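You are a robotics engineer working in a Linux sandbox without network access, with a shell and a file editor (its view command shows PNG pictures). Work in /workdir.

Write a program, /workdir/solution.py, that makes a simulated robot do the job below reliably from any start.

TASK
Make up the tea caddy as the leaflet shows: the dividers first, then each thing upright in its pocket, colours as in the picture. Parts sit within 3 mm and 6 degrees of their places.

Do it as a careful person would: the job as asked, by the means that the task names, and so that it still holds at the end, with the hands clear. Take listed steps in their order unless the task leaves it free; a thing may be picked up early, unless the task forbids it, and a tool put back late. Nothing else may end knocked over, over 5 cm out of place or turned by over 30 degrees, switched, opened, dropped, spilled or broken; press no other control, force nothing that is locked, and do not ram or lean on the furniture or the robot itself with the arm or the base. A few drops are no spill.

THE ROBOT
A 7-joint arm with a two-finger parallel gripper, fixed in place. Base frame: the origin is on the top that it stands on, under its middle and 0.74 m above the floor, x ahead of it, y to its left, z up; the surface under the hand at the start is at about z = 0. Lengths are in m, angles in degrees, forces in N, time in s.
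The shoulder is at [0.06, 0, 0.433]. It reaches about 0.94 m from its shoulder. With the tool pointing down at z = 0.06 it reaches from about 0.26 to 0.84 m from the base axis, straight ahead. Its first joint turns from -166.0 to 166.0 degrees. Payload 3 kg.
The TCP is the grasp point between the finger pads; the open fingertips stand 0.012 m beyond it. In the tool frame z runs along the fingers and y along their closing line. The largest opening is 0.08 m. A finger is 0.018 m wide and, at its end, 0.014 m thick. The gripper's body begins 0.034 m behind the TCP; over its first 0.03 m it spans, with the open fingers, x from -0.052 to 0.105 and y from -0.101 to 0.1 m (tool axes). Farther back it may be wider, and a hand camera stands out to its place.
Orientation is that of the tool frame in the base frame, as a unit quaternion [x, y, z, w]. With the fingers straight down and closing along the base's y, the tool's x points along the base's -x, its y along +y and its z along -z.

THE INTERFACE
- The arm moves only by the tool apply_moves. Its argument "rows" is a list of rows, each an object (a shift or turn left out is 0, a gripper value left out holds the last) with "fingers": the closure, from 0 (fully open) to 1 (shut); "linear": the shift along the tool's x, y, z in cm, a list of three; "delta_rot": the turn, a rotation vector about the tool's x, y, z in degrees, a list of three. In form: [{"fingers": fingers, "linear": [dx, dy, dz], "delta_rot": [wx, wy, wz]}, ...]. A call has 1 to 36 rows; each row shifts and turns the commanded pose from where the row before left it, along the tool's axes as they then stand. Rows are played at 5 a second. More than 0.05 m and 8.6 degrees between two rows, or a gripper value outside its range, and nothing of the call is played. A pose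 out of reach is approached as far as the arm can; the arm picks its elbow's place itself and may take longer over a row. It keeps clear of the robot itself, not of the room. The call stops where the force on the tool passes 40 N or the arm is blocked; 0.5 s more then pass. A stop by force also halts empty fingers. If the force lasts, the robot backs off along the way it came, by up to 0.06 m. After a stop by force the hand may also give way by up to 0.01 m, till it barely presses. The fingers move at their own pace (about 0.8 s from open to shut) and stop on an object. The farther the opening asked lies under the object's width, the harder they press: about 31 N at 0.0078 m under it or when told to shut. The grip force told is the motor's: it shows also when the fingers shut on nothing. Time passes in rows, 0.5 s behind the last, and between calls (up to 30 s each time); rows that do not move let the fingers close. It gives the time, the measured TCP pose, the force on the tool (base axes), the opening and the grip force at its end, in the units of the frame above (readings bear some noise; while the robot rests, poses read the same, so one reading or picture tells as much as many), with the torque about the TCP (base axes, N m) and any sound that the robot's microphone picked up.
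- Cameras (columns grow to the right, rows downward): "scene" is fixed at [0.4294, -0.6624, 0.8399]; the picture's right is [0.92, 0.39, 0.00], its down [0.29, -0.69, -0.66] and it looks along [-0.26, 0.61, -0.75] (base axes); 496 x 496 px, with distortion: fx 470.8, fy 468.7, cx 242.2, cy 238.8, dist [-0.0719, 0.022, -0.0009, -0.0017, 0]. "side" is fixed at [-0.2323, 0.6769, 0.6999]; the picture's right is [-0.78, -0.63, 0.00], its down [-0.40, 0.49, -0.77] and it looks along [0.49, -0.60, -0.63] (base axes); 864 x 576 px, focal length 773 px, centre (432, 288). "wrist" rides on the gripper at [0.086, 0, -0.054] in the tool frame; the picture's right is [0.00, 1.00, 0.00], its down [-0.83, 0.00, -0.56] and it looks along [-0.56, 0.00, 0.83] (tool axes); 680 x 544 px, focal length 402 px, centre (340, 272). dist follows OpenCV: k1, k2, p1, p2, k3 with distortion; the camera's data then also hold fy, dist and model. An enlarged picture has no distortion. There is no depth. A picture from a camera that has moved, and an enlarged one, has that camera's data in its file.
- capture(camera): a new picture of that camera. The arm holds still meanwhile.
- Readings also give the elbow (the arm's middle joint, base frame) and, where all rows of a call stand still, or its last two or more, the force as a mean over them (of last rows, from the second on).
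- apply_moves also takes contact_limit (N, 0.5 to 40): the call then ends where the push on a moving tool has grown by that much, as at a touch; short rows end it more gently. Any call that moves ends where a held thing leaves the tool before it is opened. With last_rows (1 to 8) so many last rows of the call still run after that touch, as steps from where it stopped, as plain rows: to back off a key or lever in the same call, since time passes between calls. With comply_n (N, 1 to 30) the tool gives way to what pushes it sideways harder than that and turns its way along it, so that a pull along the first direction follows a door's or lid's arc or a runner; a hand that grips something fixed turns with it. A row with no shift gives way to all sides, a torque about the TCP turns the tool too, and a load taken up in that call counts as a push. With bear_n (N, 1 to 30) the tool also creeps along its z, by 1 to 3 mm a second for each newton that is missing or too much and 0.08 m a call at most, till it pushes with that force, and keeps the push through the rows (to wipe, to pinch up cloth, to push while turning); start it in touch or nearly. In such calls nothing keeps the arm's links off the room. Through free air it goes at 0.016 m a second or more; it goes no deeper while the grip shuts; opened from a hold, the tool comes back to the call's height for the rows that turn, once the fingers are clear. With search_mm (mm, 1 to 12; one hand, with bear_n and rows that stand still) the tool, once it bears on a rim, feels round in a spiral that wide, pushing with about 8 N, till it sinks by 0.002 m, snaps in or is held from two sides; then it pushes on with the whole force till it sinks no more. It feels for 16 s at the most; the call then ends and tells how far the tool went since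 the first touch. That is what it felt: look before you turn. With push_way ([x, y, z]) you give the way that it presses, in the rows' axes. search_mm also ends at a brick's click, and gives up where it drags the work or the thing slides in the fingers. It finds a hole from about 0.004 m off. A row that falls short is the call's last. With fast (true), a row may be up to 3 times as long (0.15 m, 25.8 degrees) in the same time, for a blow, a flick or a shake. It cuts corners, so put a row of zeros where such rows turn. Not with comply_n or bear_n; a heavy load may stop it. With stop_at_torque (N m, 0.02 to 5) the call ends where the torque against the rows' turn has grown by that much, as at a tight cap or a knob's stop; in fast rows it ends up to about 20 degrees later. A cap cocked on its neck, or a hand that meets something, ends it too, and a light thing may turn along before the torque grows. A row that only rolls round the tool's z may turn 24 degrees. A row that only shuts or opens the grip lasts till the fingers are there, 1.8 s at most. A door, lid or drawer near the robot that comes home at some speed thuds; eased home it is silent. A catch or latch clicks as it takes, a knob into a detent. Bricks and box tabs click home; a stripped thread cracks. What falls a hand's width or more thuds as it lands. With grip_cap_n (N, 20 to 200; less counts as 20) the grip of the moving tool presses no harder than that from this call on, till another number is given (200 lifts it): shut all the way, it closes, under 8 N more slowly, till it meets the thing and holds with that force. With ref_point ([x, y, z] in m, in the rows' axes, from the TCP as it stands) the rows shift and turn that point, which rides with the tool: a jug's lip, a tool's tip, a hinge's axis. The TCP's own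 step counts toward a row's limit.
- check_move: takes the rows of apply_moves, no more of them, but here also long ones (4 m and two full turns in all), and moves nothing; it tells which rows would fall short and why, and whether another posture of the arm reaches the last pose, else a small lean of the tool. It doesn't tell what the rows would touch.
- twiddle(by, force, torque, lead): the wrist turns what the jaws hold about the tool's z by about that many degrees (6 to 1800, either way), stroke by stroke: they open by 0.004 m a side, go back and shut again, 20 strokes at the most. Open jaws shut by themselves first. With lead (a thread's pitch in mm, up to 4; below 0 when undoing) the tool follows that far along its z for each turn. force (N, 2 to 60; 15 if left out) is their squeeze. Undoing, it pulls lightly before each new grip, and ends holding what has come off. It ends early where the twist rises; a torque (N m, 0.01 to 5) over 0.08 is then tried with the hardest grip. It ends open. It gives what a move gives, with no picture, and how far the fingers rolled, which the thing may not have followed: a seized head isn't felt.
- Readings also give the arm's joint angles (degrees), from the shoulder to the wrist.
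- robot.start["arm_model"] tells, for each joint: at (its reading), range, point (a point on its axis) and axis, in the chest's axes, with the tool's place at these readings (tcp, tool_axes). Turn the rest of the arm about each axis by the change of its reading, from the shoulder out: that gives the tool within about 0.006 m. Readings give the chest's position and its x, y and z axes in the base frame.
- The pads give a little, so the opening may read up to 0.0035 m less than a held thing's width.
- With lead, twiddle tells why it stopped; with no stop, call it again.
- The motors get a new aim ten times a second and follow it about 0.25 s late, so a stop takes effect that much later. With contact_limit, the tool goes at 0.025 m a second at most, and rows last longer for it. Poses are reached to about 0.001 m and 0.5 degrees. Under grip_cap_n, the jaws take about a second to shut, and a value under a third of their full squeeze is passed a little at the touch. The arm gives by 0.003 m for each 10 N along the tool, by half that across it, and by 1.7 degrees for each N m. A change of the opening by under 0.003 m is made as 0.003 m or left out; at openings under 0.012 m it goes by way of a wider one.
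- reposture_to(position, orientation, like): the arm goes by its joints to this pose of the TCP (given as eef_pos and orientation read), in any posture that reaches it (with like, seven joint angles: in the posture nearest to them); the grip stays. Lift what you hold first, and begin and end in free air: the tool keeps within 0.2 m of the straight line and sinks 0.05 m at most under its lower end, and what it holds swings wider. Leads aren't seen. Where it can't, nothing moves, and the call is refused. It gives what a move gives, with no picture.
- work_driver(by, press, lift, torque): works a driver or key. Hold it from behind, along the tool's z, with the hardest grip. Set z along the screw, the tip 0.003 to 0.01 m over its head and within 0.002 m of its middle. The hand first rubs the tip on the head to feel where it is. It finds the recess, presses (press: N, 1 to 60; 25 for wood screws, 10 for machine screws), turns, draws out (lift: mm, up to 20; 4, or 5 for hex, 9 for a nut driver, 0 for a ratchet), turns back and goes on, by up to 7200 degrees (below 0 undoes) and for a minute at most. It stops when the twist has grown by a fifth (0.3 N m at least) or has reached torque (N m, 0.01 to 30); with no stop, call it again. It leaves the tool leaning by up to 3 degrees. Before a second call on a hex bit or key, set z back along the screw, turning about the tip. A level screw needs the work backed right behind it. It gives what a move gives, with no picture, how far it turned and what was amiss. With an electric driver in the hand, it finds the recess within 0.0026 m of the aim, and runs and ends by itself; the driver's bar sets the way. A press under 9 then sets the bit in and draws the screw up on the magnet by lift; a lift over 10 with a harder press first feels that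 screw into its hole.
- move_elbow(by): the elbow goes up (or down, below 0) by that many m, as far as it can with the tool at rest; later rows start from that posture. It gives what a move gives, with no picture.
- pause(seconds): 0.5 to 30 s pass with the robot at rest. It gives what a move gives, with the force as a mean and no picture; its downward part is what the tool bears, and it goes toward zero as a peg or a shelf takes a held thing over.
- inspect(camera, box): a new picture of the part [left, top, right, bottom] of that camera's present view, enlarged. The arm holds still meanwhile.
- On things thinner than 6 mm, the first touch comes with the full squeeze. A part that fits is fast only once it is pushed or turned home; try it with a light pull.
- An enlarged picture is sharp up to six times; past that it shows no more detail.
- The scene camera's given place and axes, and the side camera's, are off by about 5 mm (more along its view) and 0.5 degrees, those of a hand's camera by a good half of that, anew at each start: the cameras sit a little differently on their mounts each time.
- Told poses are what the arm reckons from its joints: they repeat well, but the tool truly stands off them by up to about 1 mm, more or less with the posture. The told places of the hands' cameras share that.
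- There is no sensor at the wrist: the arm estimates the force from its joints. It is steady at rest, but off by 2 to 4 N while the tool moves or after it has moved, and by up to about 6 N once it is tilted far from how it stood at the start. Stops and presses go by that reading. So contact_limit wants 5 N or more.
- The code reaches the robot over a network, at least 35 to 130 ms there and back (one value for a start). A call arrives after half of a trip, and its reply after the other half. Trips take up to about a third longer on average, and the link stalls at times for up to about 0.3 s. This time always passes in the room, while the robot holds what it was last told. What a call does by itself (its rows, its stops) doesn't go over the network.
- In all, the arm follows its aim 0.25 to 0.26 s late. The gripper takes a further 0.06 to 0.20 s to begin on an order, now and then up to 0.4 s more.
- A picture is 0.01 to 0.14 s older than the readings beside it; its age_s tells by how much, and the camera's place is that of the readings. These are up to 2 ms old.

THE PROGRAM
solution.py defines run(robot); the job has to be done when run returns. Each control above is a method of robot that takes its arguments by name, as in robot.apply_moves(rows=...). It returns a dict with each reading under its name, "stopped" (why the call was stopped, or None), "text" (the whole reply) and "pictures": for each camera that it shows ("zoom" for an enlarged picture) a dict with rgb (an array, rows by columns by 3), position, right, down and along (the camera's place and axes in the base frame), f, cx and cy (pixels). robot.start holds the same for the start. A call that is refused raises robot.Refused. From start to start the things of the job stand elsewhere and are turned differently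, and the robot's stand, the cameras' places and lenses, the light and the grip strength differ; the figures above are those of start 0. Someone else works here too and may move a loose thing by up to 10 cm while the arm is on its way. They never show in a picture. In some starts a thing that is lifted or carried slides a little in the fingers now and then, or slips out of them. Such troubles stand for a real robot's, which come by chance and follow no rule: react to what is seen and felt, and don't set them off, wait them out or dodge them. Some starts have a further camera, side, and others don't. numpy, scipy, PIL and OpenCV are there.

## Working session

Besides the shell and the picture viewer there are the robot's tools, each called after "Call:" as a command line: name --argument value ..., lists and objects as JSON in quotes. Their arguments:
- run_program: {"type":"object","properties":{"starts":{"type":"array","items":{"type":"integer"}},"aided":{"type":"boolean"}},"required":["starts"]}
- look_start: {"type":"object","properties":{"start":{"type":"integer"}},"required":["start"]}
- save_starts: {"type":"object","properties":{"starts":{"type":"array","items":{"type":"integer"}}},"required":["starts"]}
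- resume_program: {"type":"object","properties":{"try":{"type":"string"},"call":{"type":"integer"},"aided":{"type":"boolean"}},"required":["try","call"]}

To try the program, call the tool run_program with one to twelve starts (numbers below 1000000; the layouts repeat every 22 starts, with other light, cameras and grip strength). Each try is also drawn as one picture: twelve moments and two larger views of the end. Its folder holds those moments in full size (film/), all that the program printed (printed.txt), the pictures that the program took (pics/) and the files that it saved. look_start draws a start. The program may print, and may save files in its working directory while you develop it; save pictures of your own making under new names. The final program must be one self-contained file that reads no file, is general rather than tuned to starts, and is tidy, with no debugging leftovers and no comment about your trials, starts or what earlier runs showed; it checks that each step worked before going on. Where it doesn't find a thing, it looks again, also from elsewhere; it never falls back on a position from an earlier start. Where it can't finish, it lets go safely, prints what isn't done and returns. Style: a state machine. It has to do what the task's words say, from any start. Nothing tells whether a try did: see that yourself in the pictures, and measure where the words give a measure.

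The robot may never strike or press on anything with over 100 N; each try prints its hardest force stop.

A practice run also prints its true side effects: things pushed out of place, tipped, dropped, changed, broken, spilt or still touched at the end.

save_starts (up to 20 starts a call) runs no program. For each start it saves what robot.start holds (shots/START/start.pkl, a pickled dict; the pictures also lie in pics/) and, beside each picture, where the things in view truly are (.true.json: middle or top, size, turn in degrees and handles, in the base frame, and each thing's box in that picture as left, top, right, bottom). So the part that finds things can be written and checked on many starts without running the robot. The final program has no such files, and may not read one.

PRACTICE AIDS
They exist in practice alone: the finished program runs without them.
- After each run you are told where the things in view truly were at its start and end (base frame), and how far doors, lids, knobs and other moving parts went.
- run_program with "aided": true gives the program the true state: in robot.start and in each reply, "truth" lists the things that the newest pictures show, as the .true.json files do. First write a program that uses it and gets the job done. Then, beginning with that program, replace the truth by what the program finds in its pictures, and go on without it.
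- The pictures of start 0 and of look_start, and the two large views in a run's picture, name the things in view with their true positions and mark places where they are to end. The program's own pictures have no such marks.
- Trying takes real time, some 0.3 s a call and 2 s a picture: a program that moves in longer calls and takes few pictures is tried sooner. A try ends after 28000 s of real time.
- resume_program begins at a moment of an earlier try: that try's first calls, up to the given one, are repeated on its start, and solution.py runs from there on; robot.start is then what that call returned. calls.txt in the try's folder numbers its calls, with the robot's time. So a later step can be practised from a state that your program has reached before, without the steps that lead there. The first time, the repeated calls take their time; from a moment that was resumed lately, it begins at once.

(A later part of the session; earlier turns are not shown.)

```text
                                                                                                                                                                                                                                                                                                                                                                                                                                                                                                                                                                                                                                                                                                                                                                                                                                                                                                                                                                                                                                                                                                                                                                                                                                                                                                                                                                                                                                                                         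                                                                                                                                                                                                                                                                                                                                                                                                                                                                                                                                                                                                      

END calls 498 pics 174 t=664 cpu=104

start 416: the program ran to its end; ended at 654 s after 475 calls; force stops 0; side effects: none; picture: runs/044_start416/film.png
truly, at the start (base frame, m): tea caddy middle [0.267, 0.145, 0.016], turned -95.0 degrees; long divider middle [0.389, 0.45, 0.015], turned -91.0 degrees; sugar pot lid middle [0.309, 0.381, 0.018], turned -91.0 degrees; short divider middle [0.34, 0.516, 0.015], turned -91.0 degrees; short divider middle [0.29, 0.516, 0.015], turned -91.0 degrees; purple coffee pod middle [0.209, -0.194, 0.02], turned -174.0 degrees; gold coffee pod middle [0.369, -0.195, 0.02], turned 138.0 degrees; teal coffee pod middle [0.115, -0.216, 0.016], turned -18.0 degrees; sugar pot middle [0.209, 0.382, 0.024], turned -91.0 degrees; pod block middle [0.21, 0.514, 0.021], turned -91.0 degrees; tea cup middle [0.273, -0.07, 0.035], turned -90.0 degrees; tea cup middle [0.273, -0.16, 0.035], turned -90.0 degrees; mint tea carton middle [0.37, -0.251, 0.036], turned -90.0 degrees; breakfast tea carton middle [0.276, -0.263, 0.036], turned -110.0 degrees; camomile tea carton middle [0.37, -0.059, 0.036], turned -90.0 degrees; jasmine tea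 carton middle [0.37, -0.123, 0.036], turned -90.0 degrees
truly, at the end (base frame, m): tea caddy middle [0.296, 0.154, 0.016], turned -93.0 degrees; long divider middle [0.304, 0.154, 0.021], turned -93.0 degrees; sugar pot lid middle [0.27, 0.155, 0.057], turned -93.0 degrees; short divider middle [0.293, 0.096, 0.021], turned -3.0 degrees; short divider middle [0.3, 0.212, 0.021], turned -4.0 degrees; purple coffee pod middle [0.331, 0.152, 0.044], turned -72.0 degrees; gold coffee pod middle [0.334, 0.188, 0.044], turned -29.0 degrees; teal coffee pod middle [0.33, 0.116, 0.044], turned 159.0 degrees; sugar pot middle [0.27, 0.156, 0.03], turned -93.0 degrees; pod block middle [0.332, 0.152, 0.027], turned -93.0 degrees; tea cup middle [0.274, 0.248, 0.041], turned 42.0 degrees; tea cup middle [0.264, 0.063, 0.041], turned -18.0 degrees; mint tea carton middle [0.327, 0.075, 0.042], turned -93.0 degrees; breakfast tea carton middle [0.337, 0.26, 0.042], turned -93.0 degrees; camomile tea carton middle [0.336, 0.228, 0.042], turned -93.0 degrees; jasmine tea carton middle [0.325, 0.044, 0.042], turned 87.0 degrees
                                                                                                                                                                                                                                                                                                                                                                                                                                                                              
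                                                                                                                                                                                                                                                                                                                                                                                                                                                                                                                                                                                                                                                                                                                                                                                                                                                                                                                                                                                                                                                                                                                                                                                                                                                                                                                                                                                                                                                                                                                                                                                                                                                                                                                                                                                                                                                                                                                                                                                                                                                                               

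END calls 475 pics 166 t=654 cpu=98

start 418: the program ran to its end; ended at 689 s after 480 calls; force stops 0; side effects: none; picture: runs/044_start418/film.png
truly, at the start (base frame, m): tea caddy middle [0.282, 0.048, 0.016], turned -87.0 degrees; long divider middle [0.39, 0.355, 0.015], turned -90.0 degrees; sugar pot lid middle [0.31, 0.285, 0.018], turned -90.0 degrees; short divider middle [0.34, 0.42, 0.015], turned -90.0 degrees; short divider middle [0.29, 0.42, 0.015], turned -90.0 degrees; purple coffee pod middle [0.375, -0.364, 0.02], turned 89.0 degrees; gold coffee pod middle [0.102, -0.414, 0.016], turned -68.0 degrees; teal coffee pod middle [0.134, -0.297, 0.016], turned -96.0 degrees; sugar pot middle [0.21, 0.285, 0.024], turned -90.0 degrees; pod block middle [0.21, 0.417, 0.021], turned -90.0 degrees; tea cup middle [0.269, -0.15, 0.035], turned -18.0 degrees; tea cup middle [0.273, -0.26, 0.035], turned -90.0 degrees; mint tea carton middle [0.276, -0.336, 0.036], turned 84.0 degrees; breakfast tea carton middle [0.188, -0.327, 0.036], turned -164.0 degrees; camomile tea carton middle [0.37, -0.159, 0.036], turned -90.0 degrees; jasmine tea carton middle [0.37, -0.223, 0.036], turned -90.0 degrees
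truly, at the end (base frame, m): tea caddy middle [0.282, 0.048, 0.016], turned -87.0 degrees; long divider middle [0.29, 0.048, 0.021], turned -87.0 degrees; sugar pot lid middle [0.256, 0.046, 0.057], turned -87.0 degrees; short divider middle [0.28, 0.106, 0.021], turned 3.0 degrees; short divider middle [0.285, -0.01, 0.021], turned 3.0 degrees; purple coffee pod middle [0.317, 0.05, 0.044], turned -13.0 degrees; gold coffee pod middle [0.316, 0.086, 0.044], turned 24.0 degrees; teal coffee pod middle [0.319, 0.014, 0.044], turned -4.0 degrees; sugar pot middle [0.255, 0.047, 0.03], turned -87.0 degrees; pod block middle [0.317, 0.05, 0.027], turned -87.0 degrees; tea cup middle [0.25, 0.139, 0.041], turned -15.0 degrees; tea cup middle [0.26, -0.046, 0.041], turned 138.0 degrees; mint tea carton middle [0.321, -0.027, 0.042], turned 93.0 degrees; breakfast tea carton middle [0.311, 0.159, 0.042], turned -87.0 degrees; camomile tea carton middle [0.313, 0.127, 0.042], turned -87.0 degrees; jasmine tea carton middle [0.322, -0.059, 0.042], turned -87.0 degrees
                                                                                                                                                                                                                                                                                                                                                                                                                                                                             
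                                                                                                                                                                                                                                                                                                                                                                                                                                                                                                                                                                                                                                                                                                                                                                                                                                                                                                                                                                                                                                                                                                                                                                                                                                                                                                                                                                                                                                                                                                                                                                                                                                                                                                                                                                                                                                                                                                                                                                                                                                                                               

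END calls 480 pics 166 t=689 cpu=104

start 419: the program ran to its end; ended at 704 s after 487 calls; force stops 0; side effects: none; picture: runs/044_start419/film.png
truly, at the start (base frame, m): tea caddy middle [0.288, 0.046, 0.016], turned -85.0 degrees; long divider middle [0.39, 0.355, 0.015], turned -90.0 degrees; sugar pot lid middle [0.31, 0.285, 0.018], turned -90.0 degrees; short divider middle [0.34, 0.42, 0.015], turned -90.0 degrees; short divider middle [0.29, 0.42, 0.015], turned -90.0 degrees; purple coffee pod middle [0.242, -0.357, 0.02], turned 14.0 degrees; gold coffee pod middle [0.114, -0.304, 0.016], turned -79.0 degrees; teal coffee pod middle [0.298, -0.363, 0.02], turned 75.0 degrees; sugar pot middle [0.21, 0.285, 0.024], turned -90.0 degrees; pod block middle [0.21, 0.417, 0.021], turned -90.0 degrees; tea cup middle [0.245, -0.183, 0.035], turned 75.0 degrees; tea cup middle [0.273, -0.26, 0.035], turned -90.0 degrees; mint tea carton middle [0.37, -0.351, 0.036], turned -90.0 degrees; breakfast tea carton middle [0.335, -0.295, 0.036], turned 14.0 degrees; camomile tea carton middle [0.37, -0.159, 0.036], turned -90.0 degrees; jasmine tea carton middle [0.37, -0.223, 0.036], turned -90.0 degrees
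truly, at the end (base frame, m): tea caddy middle [0.288, 0.046, 0.016], turned -85.0 degrees; long divider middle [0.296, 0.046, 0.021], turned -85.0 degrees; sugar pot lid middle [0.262, 0.044, 0.057], turned 95.0 degrees; short divider middle [0.284, 0.104, 0.021], turned 5.0 degrees; short divider middle [0.293, -0.011, 0.021], turned 5.0 degrees; purple coffee pod middle [0.322, 0.049, 0.044], turned -86.0 degrees; gold coffee pod middle [0.32, 0.084, 0.044], turned 151.0 degrees; teal coffee pod middle [0.326, 0.014, 0.044], turned -25.0 degrees; sugar pot middle [0.262, 0.044, 0.03], turned 96.0 degrees; pod block middle [0.323, 0.049, 0.027], turned -85.0 degrees; tea cup middle [0.269, -0.048, 0.041], turned 125.0 degrees; tea cup middle [0.253, 0.137, 0.041], turned 5.0 degrees; mint tea carton middle [0.33, -0.026, 0.042], turned -85.0 degrees; breakfast tea carton middle [0.314, 0.158, 0.042], turned -85.0 degrees; camomile tea carton middle [0.316, 0.126, 0.042], turned -85.0 degrees; jasmine tea carton middle [0.333, -0.058, 0.042], turned -85.0 degrees
                                                                                                                                                                                                                                                                                                                                                                                                                                                                             
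                                                                                                                                                                                                                                                                                                                                                                                                                                                                                                                                                                                                                                                                                                                                                                                                                                                                                                                                                                                                                                                                                                                                                                                                                                                                                                                                                                                                                                                                                                                                                                                                                                                                                                                                                                                                                                                                                                                                                                                                                                                                               

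END calls 487 pics 173 t=703 cpu=109

start 420: the program ran to its end; ended at 701 s after 509 calls; force stops 0; side effects: none; picture: runs/044_start420/film.png
truly, at the start (base frame, m): tea caddy middle [0.241, 0.161, 0.016], turned -88.0 degrees; long divider middle [0.386, 0.471, 0.015], turned -87.0 degrees; sugar pot lid middle [0.31, 0.388, 0.018], turned -111.0 degrees; short divider middle [0.333, 0.533, 0.015], turned -87.0 degrees; short divider middle [0.283, 0.531, 0.015], turned -87.0 degrees; purple coffee pod middle [0.11, -0.192, 0.016], turned 124.0 degrees; gold coffee pod middle [0.186, -0.216, 0.02], turned -30.0 degrees; teal coffee pod middle [0.257, -0.264, 0.02], turned -141.0 degrees; sugar pot middle [0.21, 0.392, 0.024], turned -87.0 degrees; pod block middle [0.204, 0.524, 0.021], turned -87.0 degrees; tea cup middle [0.282, -0.047, 0.035], turned 20.0 degrees; tea cup middle [0.298, -0.173, 0.035], turned 9.0 degrees; mint tea carton middle [0.321, -0.244, 0.036], turned 0.0 degrees; breakfast tea carton middle [0.37, -0.187, 0.036], turned -90.0 degrees; camomile tea carton middle [0.37, -0.059, 0.036], turned -90.0 degrees; jasmine tea carton middle [0.37, -0.123, 0.036], turned -90.0 degrees
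truly, at the end (base frame, m): tea caddy middle [0.28, 0.163, 0.016], turned -88.0 degrees; long divider middle [0.287, 0.163, 0.021], turned 92.0 degrees; sugar pot lid middle [0.252, 0.162, 0.057], turned -88.0 degrees; short divider middle [0.278, 0.221, 0.021], turned 2.0 degrees; short divider middle [0.282, 0.105, 0.021], turned 2.0 degrees; purple coffee pod middle [0.314, 0.163, 0.044], turned 125.0 degrees; gold coffee pod middle [0.313, 0.199, 0.044], turned -44.0 degrees; teal coffee pod middle [0.314, 0.128, 0.044], turned -170.0 degrees; sugar pot middle [0.253, 0.162, 0.03], turned -88.0 degrees; pod block middle [0.314, 0.163, 0.027], turned -88.0 degrees; tea cup middle [0.249, 0.254, 0.041], turned 142.0 degrees; tea cup middle [0.256, 0.069, 0.041], turned -94.0 degrees; mint tea carton middle [0.316, 0.087, 0.042], turned -88.0 degrees; breakfast tea carton middle [0.31, 0.272, 0.042], turned -88.0 degrees; camomile tea carton middle [0.313, 0.24, 0.042], turned -88.0 degrees; jasmine tea carton middle [0.318, 0.056, 0.042], turned -88.0 degrees
                                                                                                                                                                                                                                                                                                                                                                                                                                                                             
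                                                                                                                                                                                                                                                                                                                                                                                                                                                                                                                                                                                                                                                                                                                                                                                                                                                                                                                                                                                                                                                                                                                                                                                                                                                                                                                                                                                                                                                                                                                                                                                                                                                                                                                                                                                                                                                                                                                                                                                                                                                                               

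END calls 509 pics 176 t=701 cpu=107

start 421: the program ran to its end; ended at 745 s after 523 calls; force stops 0; side effects: none; picture: runs/044_start421/film.png
truly, at the start (base frame, m): tea caddy middle [0.319, 0.0, 0.016], turned 89.0 degrees; long divider middle [0.39, 0.305, 0.015], turned -90.0 degrees; sugar pot lid middle [0.31, 0.235, 0.018], turned -90.0 degrees; short divider middle [0.34, 0.37, 0.015], turned -90.0 degrees; short divider middle [0.29, 0.37, 0.015], turned -90.0 degrees; purple coffee pod middle [0.202, -0.383, 0.02], turned -84.0 degrees; gold coffee pod middle [0.113, -0.329, 0.016], turned 32.0 degrees; teal coffee pod middle [0.262, -0.403, 0.02], turned -166.0 degrees; sugar pot middle [0.21, 0.235, 0.024], turned -90.0 degrees; pod block middle [0.21, 0.367, 0.021], turned -90.0 degrees; tea cup middle [0.284, -0.197, 0.035], turned -169.0 degrees; tea cup middle [0.273, -0.31, 0.035], turned -90.0 degrees; mint tea carton middle [0.37, -0.401, 0.036], turned -90.0 degrees; breakfast tea carton middle [0.37, -0.337, 0.036], turned -90.0 degrees; camomile tea carton middle [0.37, -0.209, 0.036], turned -90.0 degrees; jasmine tea carton middle [0.37, -0.273, 0.036], turned -90.0 degrees
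truly, at the end (base frame, m): tea caddy middle [0.319, 0.0, 0.016], turned 89.0 degrees; long divider middle [0.312, 0.0, 0.021], turned -91.0 degrees; sugar pot lid middle [0.345, -0.001, 0.057], turned -90.0 degrees; short divider middle [0.318, -0.058, 0.021], turned 179.0 degrees; short divider middle [0.32, 0.058, 0.021], turned 179.0 degrees; purple coffee pod middle [0.285, 0.0, 0.044], turned -115.0 degrees; gold coffee pod middle [0.285, -0.036, 0.044], turned -179.0 degrees; teal coffee pod middle [0.286, 0.035, 0.044], turned 118.0 degrees; sugar pot middle [0.345, 0.0, 0.03], turned 90.0 degrees; pod block middle [0.285, 0.0, 0.027], turned -91.0 degrees; tea cup middle [0.345, -0.093, 0.041], turned -145.0 degrees; tea cup middle [0.347, 0.092, 0.041], turned -41.0 degrees; mint tea carton middle [0.286, 0.078, 0.042], turned -90.0 degrees; breakfast tea carton middle [0.283, -0.109, 0.042], turned -90.0 degrees; camomile tea carton middle [0.284, -0.077, 0.042], turned -92.0 degrees; jasmine tea carton middle [0.286, 0.109, 0.042], turned -91.0 degrees
                                                                                                                                                                                                                                                                                                                                                                                                                                                                             
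                                                                                                                                                                                                                                                                                                                                                                                                                                                                                                                                                                                                                                                                                                                                                                                                                                                                                                                                                                                                                                                                                                                                                                                                                                                                                                                                                                                                                                                                                                                                                                                                                                                                                                                                                                                                                                                                                                                                                                                                                                                                               

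END calls 523 pics 182 t=744 cpu=115

start 422: the program ran to its end; ended at 695 s after 499 calls; force stops 0; side effects: none; picture: runs/044_start422/film.png
truly, at the start (base frame, m): tea caddy middle [0.295, 0.043, 0.016], turned -83.0 degrees; long divider middle [0.39, 0.355, 0.015], turned -90.0 degrees; sugar pot lid middle [0.308, 0.273, 0.018], turned -177.0 degrees; short divider middle [0.34, 0.42, 0.015], turned -90.0 degrees; short divider middle [0.29, 0.42, 0.015], turned -90.0 degrees; purple coffee pod middle [0.19, -0.255, 0.02], turned -90.0 degrees; gold coffee pod middle [0.271, -0.351, 0.02], turned -65.0 degrees; teal coffee pod middle [0.113, -0.303, 0.016], turned 11.0 degrees; sugar pot middle [0.21, 0.285, 0.024], turned -90.0 degrees; pod block middle [0.21, 0.417, 0.021], turned -90.0 degrees; tea cup middle [0.273, -0.17, 0.035], turned -90.0 degrees; tea cup middle [0.261, -0.241, 0.035], turned -5.0 degrees; mint tea carton middle [0.373, -0.34, 0.036], turned -123.0 degrees; breakfast tea carton middle [0.206, -0.336, 0.036], turned 31.0 degrees; camomile tea carton middle [0.37, -0.159, 0.036], turned -90.0 degrees; jasmine tea carton middle [0.37, -0.223, 0.036], turned -90.0 degrees
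truly, at the end (base frame, m): tea caddy middle [0.295, 0.043, 0.016], turned -83.0 degrees; long divider middle [0.302, 0.045, 0.021], turned -83.0 degrees; sugar pot lid middle [0.268, 0.041, 0.057], turned -83.0 degrees; short divider middle [0.288, 0.101, 0.021], turned 7.0 degrees; short divider middle [0.302, -0.014, 0.021], turned 7.0 degrees; purple coffee pod middle [0.33, 0.048, 0.044], turned -8.0 degrees; gold coffee pod middle [0.326, 0.083, 0.044], turned -114.0 degrees; teal coffee pod middle [0.335, 0.012, 0.044], turned 93.0 degrees; sugar pot middle [0.268, 0.041, 0.03], turned 98.0 degrees; pod block middle [0.33, 0.047, 0.027], turned -83.0 degrees; tea cup middle [0.256, 0.132, 0.041], turned -8.0 degrees; tea cup middle [0.278, -0.052, 0.041], turned -82.0 degrees; mint tea carton middle [0.339, -0.028, 0.042], turned 97.0 degrees; breakfast tea carton middle [0.317, 0.156, 0.042], turned 97.0 degrees; camomile tea carton middle [0.32, 0.125, 0.042], turned 97.0 degrees; jasmine tea carton middle [0.343, -0.059, 0.042], turned -83.0 degrees
                                                                                                                                                                                                                                                                                                                                                                                                                                                                             
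                                                                                                                                                                                                                                                                                                                                                                                                                                                                                                                                                                                                                                                                                                                                                                                                                                                                                                                                                                                                                                                                                                                                                                                                                                                                                                                                                                                                                                                                                                                                                                                                                                                                                                                                                                                                                                                                                                                                                                                                                                                                               

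END calls 499 pics 169 t=694 cpu=117

start 423: the program ran to its end; ended at 672 s after 491 calls; force stops 0; side effects: none; picture: runs/044_start423/film.png
truly, at the start (base frame, m): tea caddy middle [0.262, 0.106, 0.016], turned -86.0 degrees; long divider middle [0.39, 0.405, 0.015], turned -90.0 degrees; sugar pot lid middle [0.31, 0.335, 0.018], turned -90.0 degrees; short divider middle [0.34, 0.47, 0.015], turned -90.0 degrees; short divider middle [0.29, 0.47, 0.015], turned -90.0 degrees; purple coffee pod middle [0.294, -0.307, 0.02], turned -5.0 degrees; gold coffee pod middle [0.123, -0.25, 0.016], turned 85.0 degrees; teal coffee pod middle [0.195, -0.303, 0.02], turned -80.0 degrees; sugar pot middle [0.21, 0.335, 0.024], turned -90.0 degrees; pod block middle [0.21, 0.467, 0.021], turned -90.0 degrees; tea cup middle [0.273, -0.12, 0.035], turned -90.0 degrees; tea cup middle [0.273, -0.21, 0.035], turned -90.0 degrees; mint tea carton middle [0.37, -0.301, 0.036], turned -90.0 degrees; breakfast tea carton middle [0.352, -0.235, 0.036], turned 67.0 degrees; camomile tea carton middle [0.37, -0.109, 0.036], turned -90.0 degrees; jasmine tea carton middle [0.37, -0.173, 0.036], turned -90.0 degrees
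truly, at the end (base frame, m): tea caddy middle [0.3, 0.109, 0.016], turned -86.0 degrees; long divider middle [0.308, 0.11, 0.021], turned -86.0 degrees; sugar pot lid middle [0.275, 0.107, 0.057], turned -86.0 degrees; short divider middle [0.297, 0.167, 0.021], turned 4.0 degrees; short divider middle [0.305, 0.052, 0.021], turned 4.0 degrees; purple coffee pod middle [0.336, 0.111, 0.044], turned 90.0 degrees; gold coffee pod middle [0.334, 0.147, 0.044], turned 164.0 degrees; teal coffee pod middle [0.338, 0.076, 0.044], turned 104.0 degrees; sugar pot middle [0.274, 0.108, 0.03], turned -86.0 degrees; pod block middle [0.335, 0.111, 0.027], turned -86.0 degrees; tea cup middle [0.267, 0.201, 0.041], turned -85.0 degrees; tea cup middle [0.279, 0.016, 0.041], turned -11.0 degrees; mint tea carton middle [0.341, 0.036, 0.042], turned -86.0 degrees; breakfast tea carton middle [0.328, 0.22, 0.042], turned 94.0 degrees; camomile tea carton middle [0.329, 0.187, 0.042], turned -86.0 degrees; jasmine tea carton middle [0.342, 0.003, 0.042], turned -86.0 degrees
                                                                                                                                                                                                                                                                                                                                                                                                                                                                             
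                                                                                                                                                                                                                                                                                                                                                                                                                                                                                                                                                                                                                                                                                                                                                                                                                                                                                                                                                                                                                                                                                                                                                                                                                                                                                                                                                                                                                                                                                                                                                                                                                                                                                                                                                                                                                                                                                                                                                                                                                                                                               

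END calls 491 pics 173 t=672 cpu=103
```

```bash
cd /workdir; grep -H "^FINAL" runs/044*/printed.txt | cut -c1-200; python3 summ.py runs/044* | grep -v "caddy sup \[0.4" | grep -v "held sup\|None\|made up\|FINAL\|END calls\|circles 1.2@19.8$" | cut -c1-150 | head -90
```

```text
runs/044_start411/printed.txt:FINAL OK worst 1.5
runs/044_start412/printed.txt:FINAL OK worst 1.9
runs/044_start413/printed.txt:FINAL OK worst 2.5
runs/044_start414/printed.txt:FINAL OK worst 2.0
runs/044_start415/printed.txt:FINAL OK worst 2.6
runs/044_start416/printed.txt:FINAL OK worst 1.5
runs/044_start418/printed.txt:FINAL OK worst 1.4
runs/044_start419/printed.txt:FINAL OK worst 1.6
runs/044_start420/printed.txt:FINAL OK worst 2.1
runs/044_start421/printed.txt:FINAL OK worst 1.8
runs/044_start422/printed.txt:FINAL OK worst 1.7
runs/044_start423/printed.txt:FINAL OK worst 2.2
== runs/044_start411
   FIND  #23 t=32 cpu=27
== runs/044_start412
== runs/044_start413
   plan caddy grip [ 0. 64. 32.] yaw 180 lean 12 cost 213 spot
   SLIDE caddy #32 t=68 cpu=26
   CARRY sugar pot #363 > sugar pot: no way to its place 
   ALIGN sugar pot #366 | #369 apply_moves stopped: stopped in row 4: touch z=0.0541 F=[0.8, 0.6, -0.8] gap=0.0741
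   ALIGN sugar pot #373 | #376 apply_moves stopped: stopped in row 4: touch z=0.0541 F=[-0.6, -0.7, 2.0] gap=0.0741
   INSERT sugar pot #384 circles 1.2@9.5 1.8@9.5 2.4@8.9 3.0@8.3 1.2@9.8 1.8@9.8 2.4@9.2 3.0@8.6
   ALIGN sugar pot #417 | #420 apply_moves stopped: stopped in row 4: touch z=0.0536 F=[-1.1, -1.5, -0.4] gap=0.0741
   ALIGN sugar pot #417 > sugar pot: it does not go in 
   INSERT sugar pot #428 circles 1.2@5.8 1.8@5.8 2.4@5.2 3.0@4.6
   INSERT sugar pot #449 circles 1.2@5.8 1.8@5.8 2.4@5.2 3.0@4.6
   INSERT sugar pot #470 circles 1.2@5.8 1.8@5.8 2.4@5.2 3.0@4.6
   INSERT sugar pot #491 > sugar pot: it does not go in 
   INSERT sugar pot #491 circles 1.2@5.8 1.8@5.8 2.4@5.2 3.0@4.6
   APPROACH sugar pot #521 |  p194 sugar pot sup [0.65 0.65] len 821 moved [ 2.37 -0.1 -0.12 -0.26] err [-0.3 -0.66 -1.14] yaw -0.15 tilt 0.19/0
== runs/044_start414
== runs/044_start415
   FIND  #23 t=32 cpu=29
   plan caddy grip [ 0. 64. 32.] yaw 360 lean 12 cost 144 spot
   SLIDE caddy #64 t=111 cpu=33
   GRASP long divider #75 | #76 apply_moves stopped: stopped in row 6: touch z=0.0242 F=[-1.2, -0.8, 2.2] gap=0.0270
== runs/044_start416
   plan caddy grip [ 0. 64. 32.] yaw 360 lean 12 cost 206 spot
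   APPROACH caddy #30 |  p9 caddy sup [0.09 0.14] len 444 moved [0. 0. 0. 0.] err [-29.69 -9.13 -1.46] yaw -2.17 tilt 0.10/0
   APPROACH caddy #30 > caddy: not where it was 
   FIND  #40 t=75 cpu=30
   RELEASE right cup #462 |  p163 right cup sup [0.47 0.46] len 388 moved [ 0.15 -0.51 0.24 -0. ] err [-0.78 -1.19 -1.42] yaw 0.00 tilt 0.08/0
== runs/044_start418
   FIND  #23 t=33 cpu=27
   APPROACH teal pod #215 |  p74 teal pod sup [0.75 0.8 ] len 95 moved [ 2.21 -0.03 -0.82 -0. ] err [ 0.39 -1.02 1.32] yaw 0.00 tilt 0.02/0
== runs/044_start419
   FIND  #23 t=35 cpu=28
   ALIGN long divider #58 |  p19 caddy sup [0.69 0.69] len 1193 moved [ 1.65 3.25 -0.69 0.03] err [ 0.82 1.01 -1.8 ] yaw -0.04 tilt 0.11/0
   ALIGN red carton #262 |  p92 caddy sup [0.3 0.63] len 1840 moved [-2.45 4.98 -0.15 0.14] err [-0.84 2.46 -2.16] yaw 0.16 tilt 0.18/0
   APPROACH yellow carton #274 |  p97 yellow carton sup [0.73 0.75] len 303 moved [ 0.15 2.8 -1.03 0.12] err [-0.84 0.23 -1.17] yaw -0.21 tilt 0.11/0
   APPROACH green carton #334 |  p118 green carton sup [0.84 0.88] len 303 moved [ 0.52 1.54 -2.25 -0.16] err [-0.9 -0.24 -1.35] yaw -0.12 tilt 0.18/0
   APPROACH sugar pot #369 |  p132 sugar pot sup [0.53 0.53] len 687 moved [-0.03 3.37 -0.64 -0.15] err [-0.15 1.74 -1.92] yaw -0.48 tilt 0.22/0
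   ALIGN lid #412 |  p146 caddy sup [0.27 0.7 ] len 1656 moved [ 1.87 -4.98 -0.32 -0.19] err [ 1.71 -2.08 -2.37] yaw 0.03 tilt 0.56/0
   ALIGN left cup #438 |  p156 caddy sup [0.5 0.5] len 1319 moved [-0.24 2.75 0.21 0.01] err [ 1.71 0.67 -1.82] yaw 0.08 tilt 0.11/0
   APPROACH right cup #450 |  p161 right cup sup [0.79 0.79] len 417 moved [-1.2 -2.53 -1.24 -0. ] err [-0.19 -3.02 -0.33] yaw 0.00 tilt 0.11/0
   INSPECT  #476 |  p171 caddy sup [0.59 0.6 ] len 3793 moved [-2.48 2.08 1.3 -0.15] err [-1.63 -0.38 -0.43] yaw 0.08 tilt 0.23/0
== runs/044_start420
   FIND  #23 t=32 cpu=30
   plan caddy grip [ 0. 64. 32.] yaw 360 lean 12 cost 112 spot
   SLIDE caddy #40 t=82 cpu=31
   plan green carton grip [ 0.  0. 65.] yaw 270 lean -0 cost 259 spot
== runs/044_start421
   FIND  #25 t=36 cpu=31
   GRASP yellow carton #280 | #285 apply_moves stopped: stopped in row 5: the held thing left the tool; the commanded pose is now the measured one z=0
   GRASP yellow carton #280 > yellow carton: it did not come up 
   FIND  #286 t=412 cpu=68
   APPROACH sugar pot #383 |  p133 sugar pot sup [0.3 0.58] len 821 moved [-5.1 0.64 0.34 0.14] err [-1.61 -0.11 -1.74] yaw 0.05 tilt 0.07/0
   CARRY left cup #452 | #453 reposture_to stopped: the held thing left the tool; the commanded pose is now the measured one z=0.1624 F=[-2.1, 0.0, -0
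   CARRY left cup #452 > left cup: it slipped out of the fingers 
   FIND  #454 t=646 cpu=97
== runs/044_start422
   FIND  #23 t=31 cpu=29
   APPROACH teal pod #209 |  p72 teal pod sup [0.62 0.81] len 96 moved [-0.5 0.94 -2.67 -0. ] err [-2.01 -0.13 -0.72] yaw 0.00 tilt 0.01/0
   APPROACH right cup #426 |  p152 right cup sup [0.1 0.11] len 413 moved [0. 0. 0. 0.] err [-6.8 60.58 -0.87] yaw 0.00 tilt 0.09/0
   APPROACH right cup #426 > right cup: not where it was 
   FIND  #431 t=596 cpu=96
== runs/044_start423
   FIND  #23 t=33 cpu=26
   plan caddy grip [ 0. 64. 32.] yaw 180 lean -0 cost 263 spot
   SLIDE caddy #61 t=107 cpu=30
```

```bash
cd /workdir; sed -n 2,21p runs/044_start413/printed.txt | cut -c1-120; awk '/plan sugar pot/{f=1} f' runs/044_start413/printed.txt | grep -v "^   circle" | head -95 | cut -c1-165
```

```text
   mount [-3.55 -1.55 -0.75  0.1  -0.25  0.12]
   caddy [270.96 -52.36  -0.96] -79.0 facing 15.1
   leaflet [445.47 -21.26   3.44] -91.8 
   tub [ 296.33 -589.43    0.  ] 180.0 
   long divider [388.41 255.53   2.35] 90.1 
   left divider [338.08 320.23   3.64] -89.5 facing 1.0
   right divider [288.31 320.6    2.54] -89.8 facing 0.8
   pod block [208.28 317.08   2.85] 90.2 
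   purple pod [ 305.59 -467.93    3.08] 0.0 
   gold pod [ 383.7  -467.76    3.39] 0.0 
   teal pod [ 113.97 -470.79   -0.5 ] -0.0 
   red carton [ 363.57 -405.98    2.88] -66.0 
   yellow carton [ 369.42 -259.04    3.31] 90.0 
   blue carton [ 369.57 -322.89    3.14] 90.5 
   green carton [ 119.45 -392.18   -0.92] 136.6 
   sugar pot [208.47 185.12   2.73] -89.8 
   lid [308.66 185.14   3.34] -89.9 
   left cup [ 268.3  -257.84    3.11] -0.1 
   right cup [ 272.49 -359.89    3.03] -0.0 
CHOOSE  #23 t=32 cpu=26 
   plan sugar pot grip [ 0.  0. 43.] yaw 270 lean -12 cost 520 
APPROACH sugar pot #350 t=481 cpu=65 
   p121 sugar pot sup [0.61 0.61] len 821 moved [-0.77 -1.27  0.39 -0.05] err [-2.25 -1.15 -0.88] yaw 0.11 tilt 0.17/0
   p122 sugar pot sup [0.62 0.62] len 710 moved [0.05 0.1  0.36 0.  ] err [-2.31 -1.07 -0.53] yaw 0.11 tilt 0.15/0
GRASP sugar pot #357 t=493 cpu=66 
   p124 held sup [0.68 0.69] gap 74.1 d [-0.9   0.1  -0.19 -0.36 -0.28 -0.32] err [-2.3  -0.32 -0.48] yaw 0.53 tilt 0.19/0
   p125 held sup [0.67 0.67] gap 74.1 d [-0.98  0.15 -0.18 -0.44 -0.34 -0.4 ] err [-2.48 -0.65 -1.13] yaw 0.69 tilt 0.37/0
CARRY sugar pot #363 t=503 cpu=67 
sugar pot: no way to its place
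CARRY sugar pot #363 t=503 cpu=67 
ALIGN sugar pot #366 t=510 cpu=67 
   p126 held sup [0.68 0.66] gap 74.1 d [-0.87  0.25 -0.02 -0.41 -0.35 -0.23] err [-1.33 -1.32 -0.55] yaw 0.51 tilt 0.20/0
   #369 apply_moves stopped: stopped in row 4: touch z=0.0541 F=[0.8, 0.6, -0.8] gap=0.0741
   p127 held sup [0.66 0.66] gap 74.1 d [-0.94  0.33  0.05 -0.32 -0.45 -0.06] err [-1.34 -2.09 -0.27] yaw 0.32 tilt 0.25/0
CARRY sugar pot #371 t=517 cpu=68 miss 1
ALIGN sugar pot #373 t=520 cpu=68 miss 1
   p128 held sup [0.66 0.66] gap 74.1 d [-0.95  0.35  0.06 -0.27 -0.46  0.  ] err [-0.59 -1.97 -0.42] yaw -0.27 tilt 0.22/0
   #376 apply_moves stopped: stopped in row 4: touch z=0.0541 F=[-0.6, -0.7, 2.0] gap=0.0741
   p129 held sup [0.66 0.66] gap 74.1 d [-0.97  0.39  0.06 -0.25 -0.54  0.08] err [-1.18 -2.06 -0.92] yaw -0.36 tilt 0.30/0
CARRY sugar pot #378 t=527 cpu=68 miss 2
ALIGN sugar pot #380 t=529 cpu=68 miss 2
   p130 held sup [0.66 0.66] gap 74.1 d [-0.97  0.41  0.07 -0.23 -0.54  0.12] err [-1.15 -2.46 -0.82] yaw -0.40 tilt 0.30/0
   p131 held sup [0.64 0.69] gap 74.1 d [-0.88  0.25  0.02 -0.23 -0.53  0.08] err [-1.39 -1.72 -0.21] yaw -0.28 tilt 0.36/0
INSERT sugar pot #384 t=534 cpu=69 miss 2
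   #389 apply_moves stopped: stopped in row 3: touch z=0.0537 F=[-1.1, -1.0, 1.2] gap=0.0741
   p139 held sup [0.67 0.7 ] gap 74.1 d [-1.13  0.3  -0.15 -0.42 -0.97  0.02] err [-1.7  -1.71 -0.37] yaw 0.55 tilt 0.36/0
   #401 apply_moves stopped: stopped in row 3: touch z=0.0538 F=[-0.2, -1.2, 1.9] gap=0.0741
   p145 held sup [0.69 0.69] gap 74.1 d [-1.23  0.4  -0.32 -0.64 -1.21 -0.  ] err [-0.88 -1.63 -0.51] yaw -0.11 tilt 0.36/0
   p146 held sup [0.66 0.65] gap 71.5 d [-1.34  0.6  -0.24 -0.58 -1.29  0.2 ] err [-0.97 -2.37 -0.82] yaw -0.31 tilt 0.71/1
   inserted [ 1.15 -0.42 94.66 -0.22  0.68  0.  ] F [0.1, 0.4, -3.0]
CARRY sugar pot #414 t=572 cpu=70 miss 3
ALIGN sugar pot #417 t=579 cpu=70 miss 3
   p147 held sup [0.68 0.69] gap 74.1 d [-1.31  0.32 -0.18 -0.53 -1.28  0.13] err [-1.29  1.84 -0.73] yaw -0.29 tilt 0.26/0
   #420 apply_moves stopped: stopped in row 4: touch z=0.0536 F=[-1.1, -1.5, -0.4] gap=0.0741
   p148 held sup [0.69 0.69] gap 74.1 d [-1.34  0.29 -0.14 -0.61 -1.31  0.03] err [-1.13  1.93 -0.82] yaw -0.19 tilt 0.21/0
sugar pot: it does not go in
CARRY sugar pot #422 t=586 cpu=71 
ALIGN sugar pot #424 t=589 cpu=71 
   p149 held sup [0.64 0.67] gap 74.1 d [-1.21  0.5  -0.2  -0.74 -1.3  -0.  ] err [-0.9   1.5  -1.12] yaw -0.22 tilt 0.27/0
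   p150 held sup [0.67 0.69] gap 74.1 d [-1.14  0.36 -0.23 -0.69 -1.3  -0.02] err [-0.82  0.93 -0.81] yaw -0.20 tilt 0.25/0
INSERT sugar pot #428 t=594 cpu=72 
   p157 held sup [0.7 0.7] gap 74.1 d [-1.17  0.2  -0.3  -0.7  -1.39 -0.2 ] err [-1.08  1.14 -0.73] yaw 0.19 tilt 0.91/1
   p158 held sup [0.67 0.67] gap 74.1 d [-1.14  0.37 -0.32 -0.69 -1.37 -0.12] err [-1.03  0.97 -0.28] yaw -0.05 tilt 0.09/0
   inserted [-0.19  0.42 92.    0.05 -0.07  0.14] F [0.3, -0.2, -4.8]
CARRY sugar pot #443 t=612 cpu=72 miss 1
ALIGN sugar pot #445 t=615 cpu=72 miss 1
   p159 held sup [0.66 0.66] gap 74.1 d [-1.11  0.36 -0.34 -0.66 -1.37 -0.07] err [-0.94  1.09 -0.8 ] yaw -0.11 tilt 0.12/0
   p160 held sup [0.69 0.7 ] gap 74.1 d [-1.11  0.28 -0.33 -0.72 -1.4  -0.24] err [-0.99  0.66 -0.24] yaw 0.09 tilt 0.11/0
INSERT sugar pot #449 t=620 cpu=73 miss 1
   p167 held sup [0.69 0.7 ] gap 74.1 d [-1.12  0.1  -0.37 -0.79 -1.41 -0.51] err [-1.    1.27 -0.47] yaw 1.20 tilt 0.73/1
   p168 held sup [0.61 0.63] gap 74.1 d [-1.05  0.28 -0.41 -0.81 -1.37 -0.44] err [-1.17  0.58 -0.8 ] yaw 0.93 tilt 0.13/0
   inserted [-0.39  0.03 91.48  0.06  0.12  0.12] F [1.2, -0.3, -4.1]
CARRY sugar pot #464 t=638 cpu=74 miss 2
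ALIGN sugar pot #466 t=640 cpu=74 miss 2
   p169 held sup [0.64 0.63] gap 74.1 d [-1.02  0.32 -0.44 -0.88 -1.38 -0.55] err [-1.    0.78 -0.93] yaw 1.04 tilt 0.20/0
   p170 held sup [0.68 0.7 ] gap 74.1 d [-1.08  0.16 -0.39 -0.84 -1.4  -0.59] err [-0.99  0.92 -0.58] yaw 1.09 tilt 0.18/0
INSERT sugar pot #470 t=645 cpu=74 miss 2
   p177 held sup [0.67 0.69] gap 74.1 d [-1.08  0.03 -0.45 -0.82 -1.43 -0.67] err [-0.99  1.27 -0.76] yaw 0.95 tilt 0.91/1
   p178 held sup [0.58 0.59] gap 74.1 d [-1.05  0.2  -0.48 -0.87 -1.42 -0.65] err [-1.03  0.86 -0.22] yaw 0.70 tilt 0.11/0
   inserted [-0.21  0.33 91.06  0.11  0.01 -0.11] F [0.6, -0.1, -4.6]
CARRY sugar pot #485 t=664 cpu=75 miss 3
ALIGN sugar pot #487 t=666 cpu=75 miss 3
   p179 held sup [0.59 0.6 ] gap 74.1 d [-1.06  0.19 -0.46 -0.89 -1.42 -0.72] err [-0.72  0.77 -0.13] yaw 0.79 tilt 0.12/0
   p180 held sup [0.67 0.7 ] gap 74.1 d [-1.08  0.1  -0.44 -0.86 -1.44 -0.74] err [-1.03  1.49 -1.24] yaw 0.79 tilt 0.13/0
INSERT sugar pot #491 t=671 cpu=75 miss 3
   p187 held sup [0.68 0.69] gap 74.1 d [-1.1  -0.05 -0.47 -0.79 -1.46 -0.78] err [-0.73  0.75 -0.56] yaw 1.06 tilt 0.95/1
   p188 held sup [0.63 0.62] gap 74.1 d [-0.83  0.3  -0.64 -0.98 -1.36 -1.04] err [-0.87  0.2  -0.74] yaw 1.08 tilt 0.03/0
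sugar pot: it does not go in
   inserted [ -0.05  -0.36  91.53  -0.     0.03 -90.01] F [-0.3, -0.9, -3.7]
CARRY sugar pot #506 t=690 cpu=76 
ALIGN sugar pot #509 t=694 cpu=76 
   p189 held sup [0.7  0.73] gap 74.1 d [-1.09  0.04 -0.45 -0.82 -1.4  -0.85] err [-2.97  0.1  -0.68] yaw 0.80 tilt 0.32/1
   p190 held sup [0.65 0.66] gap 74.1 d [-1.09  0.02 -0.44 -0.93 -1.41 -0.97] err [-2.68  0.32 -1.07] yaw 0.93 tilt 0.22/1
INSERT sugar pot #513 t=699 cpu=77 
   #518 apply_moves stopped: stopped in row 4: touch z=0.0458 F=[1.0, 0.0, -0.6] gap=0.0741
   inserted [ 0.33  0.19 -0.07  0.08  0.07 -0.02] F [1.0, 0.0, -0.6]
RELEASE sugar pot #518 t=704 cpu=77 
   p193 sugar pot sup [0.63 0.63] len 821 moved [ 0.22 -0.12 -0.74 -0.97] err [-2.41 -0.35 -1.02] yaw 0.12 tilt 0.81/0
CHOOSE sugar pot #521 t=707 cpu=77 
   plan sugar pot grip [ 0.  0. 43.] yaw 90 lean -0 cost 227 
APPROACH sugar pot #521 t=707 cpu=77 
   p194 sugar pot sup [0.65 0.65] len 821 moved [ 2.37 -0.1  -0.12 -0.26] err [-0.3  -0.66 -1.14] yaw -0.15 tilt 0.19/0
   p195 sugar pot sup [0.64 0.63] len 655 moved [ 0.36 -0.19 -0.08  0.13] err [ 0.07 -0.84 -1.21] yaw -0.02 tilt 0.18/0
GRASP sugar pot #527 t=718 cpu=78 
   p197 held sup [0.67 0.67] gap 74.1 d [-0.06 -0.31 -0.21  0.14 -0.22 -0.12] err [ 0.2  -0.69 -1.05] yaw -0.11 tilt 0.34/0
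   p198 held sup [0.66 0.67] gap 74.1 d [-0.02 -0.15 -0.28 -0.01 -0.25 -0.17] err [ 0.02 -0.88 -0.51] yaw -0.07 tilt 0.32/0
CARRY sugar pot #533 t=728 cpu=78 
ALIGN sugar pot #536 t=734 cpu=79 
   p199 held sup [0.64 0.64] gap 74.1 d [ 0.1  -0.12 -0.14  0.07 -0.25 -0.14] err [-2.2   0.01 -0.65] yaw -0.16 tilt 0.09/0
   p199 caddy sup [0.55 0.55] len 1448 moved [-0.28  0.69  0.31  0.06] err [-1.9   0.39 -0.35] yaw -0.14 tilt 0.19/0
   p200 held sup [0.51 0.53 0.17 0.29 0.25 0.41 0.25 0.18] gap 74.1 d [ 0.26 -0.17 -0.19  0.11 -0.17 -0.17] err [-2.15 -0.69 -0.62] yaw -0.10 tilt 0.18/0
   p200 caddy sup [0.56 0.56] len 933 moved [ 0.03 -0.41  0.2   0.04] err [-1.88 -0.02 -0.14] yaw -0.09 tilt 0.23/0
INSERT sugar pot #540 t=738 cpu=81 
   #545 apply_moves stopped: stopped in row 11: touch z=0.0520 F=[-1.2, -0.4, 0.2] gap=0.0741
   inserted [-0.09  0.02 -0.31 -0.07  0.17 -0.06] F [-1.2, -0.4, 0.2]
```

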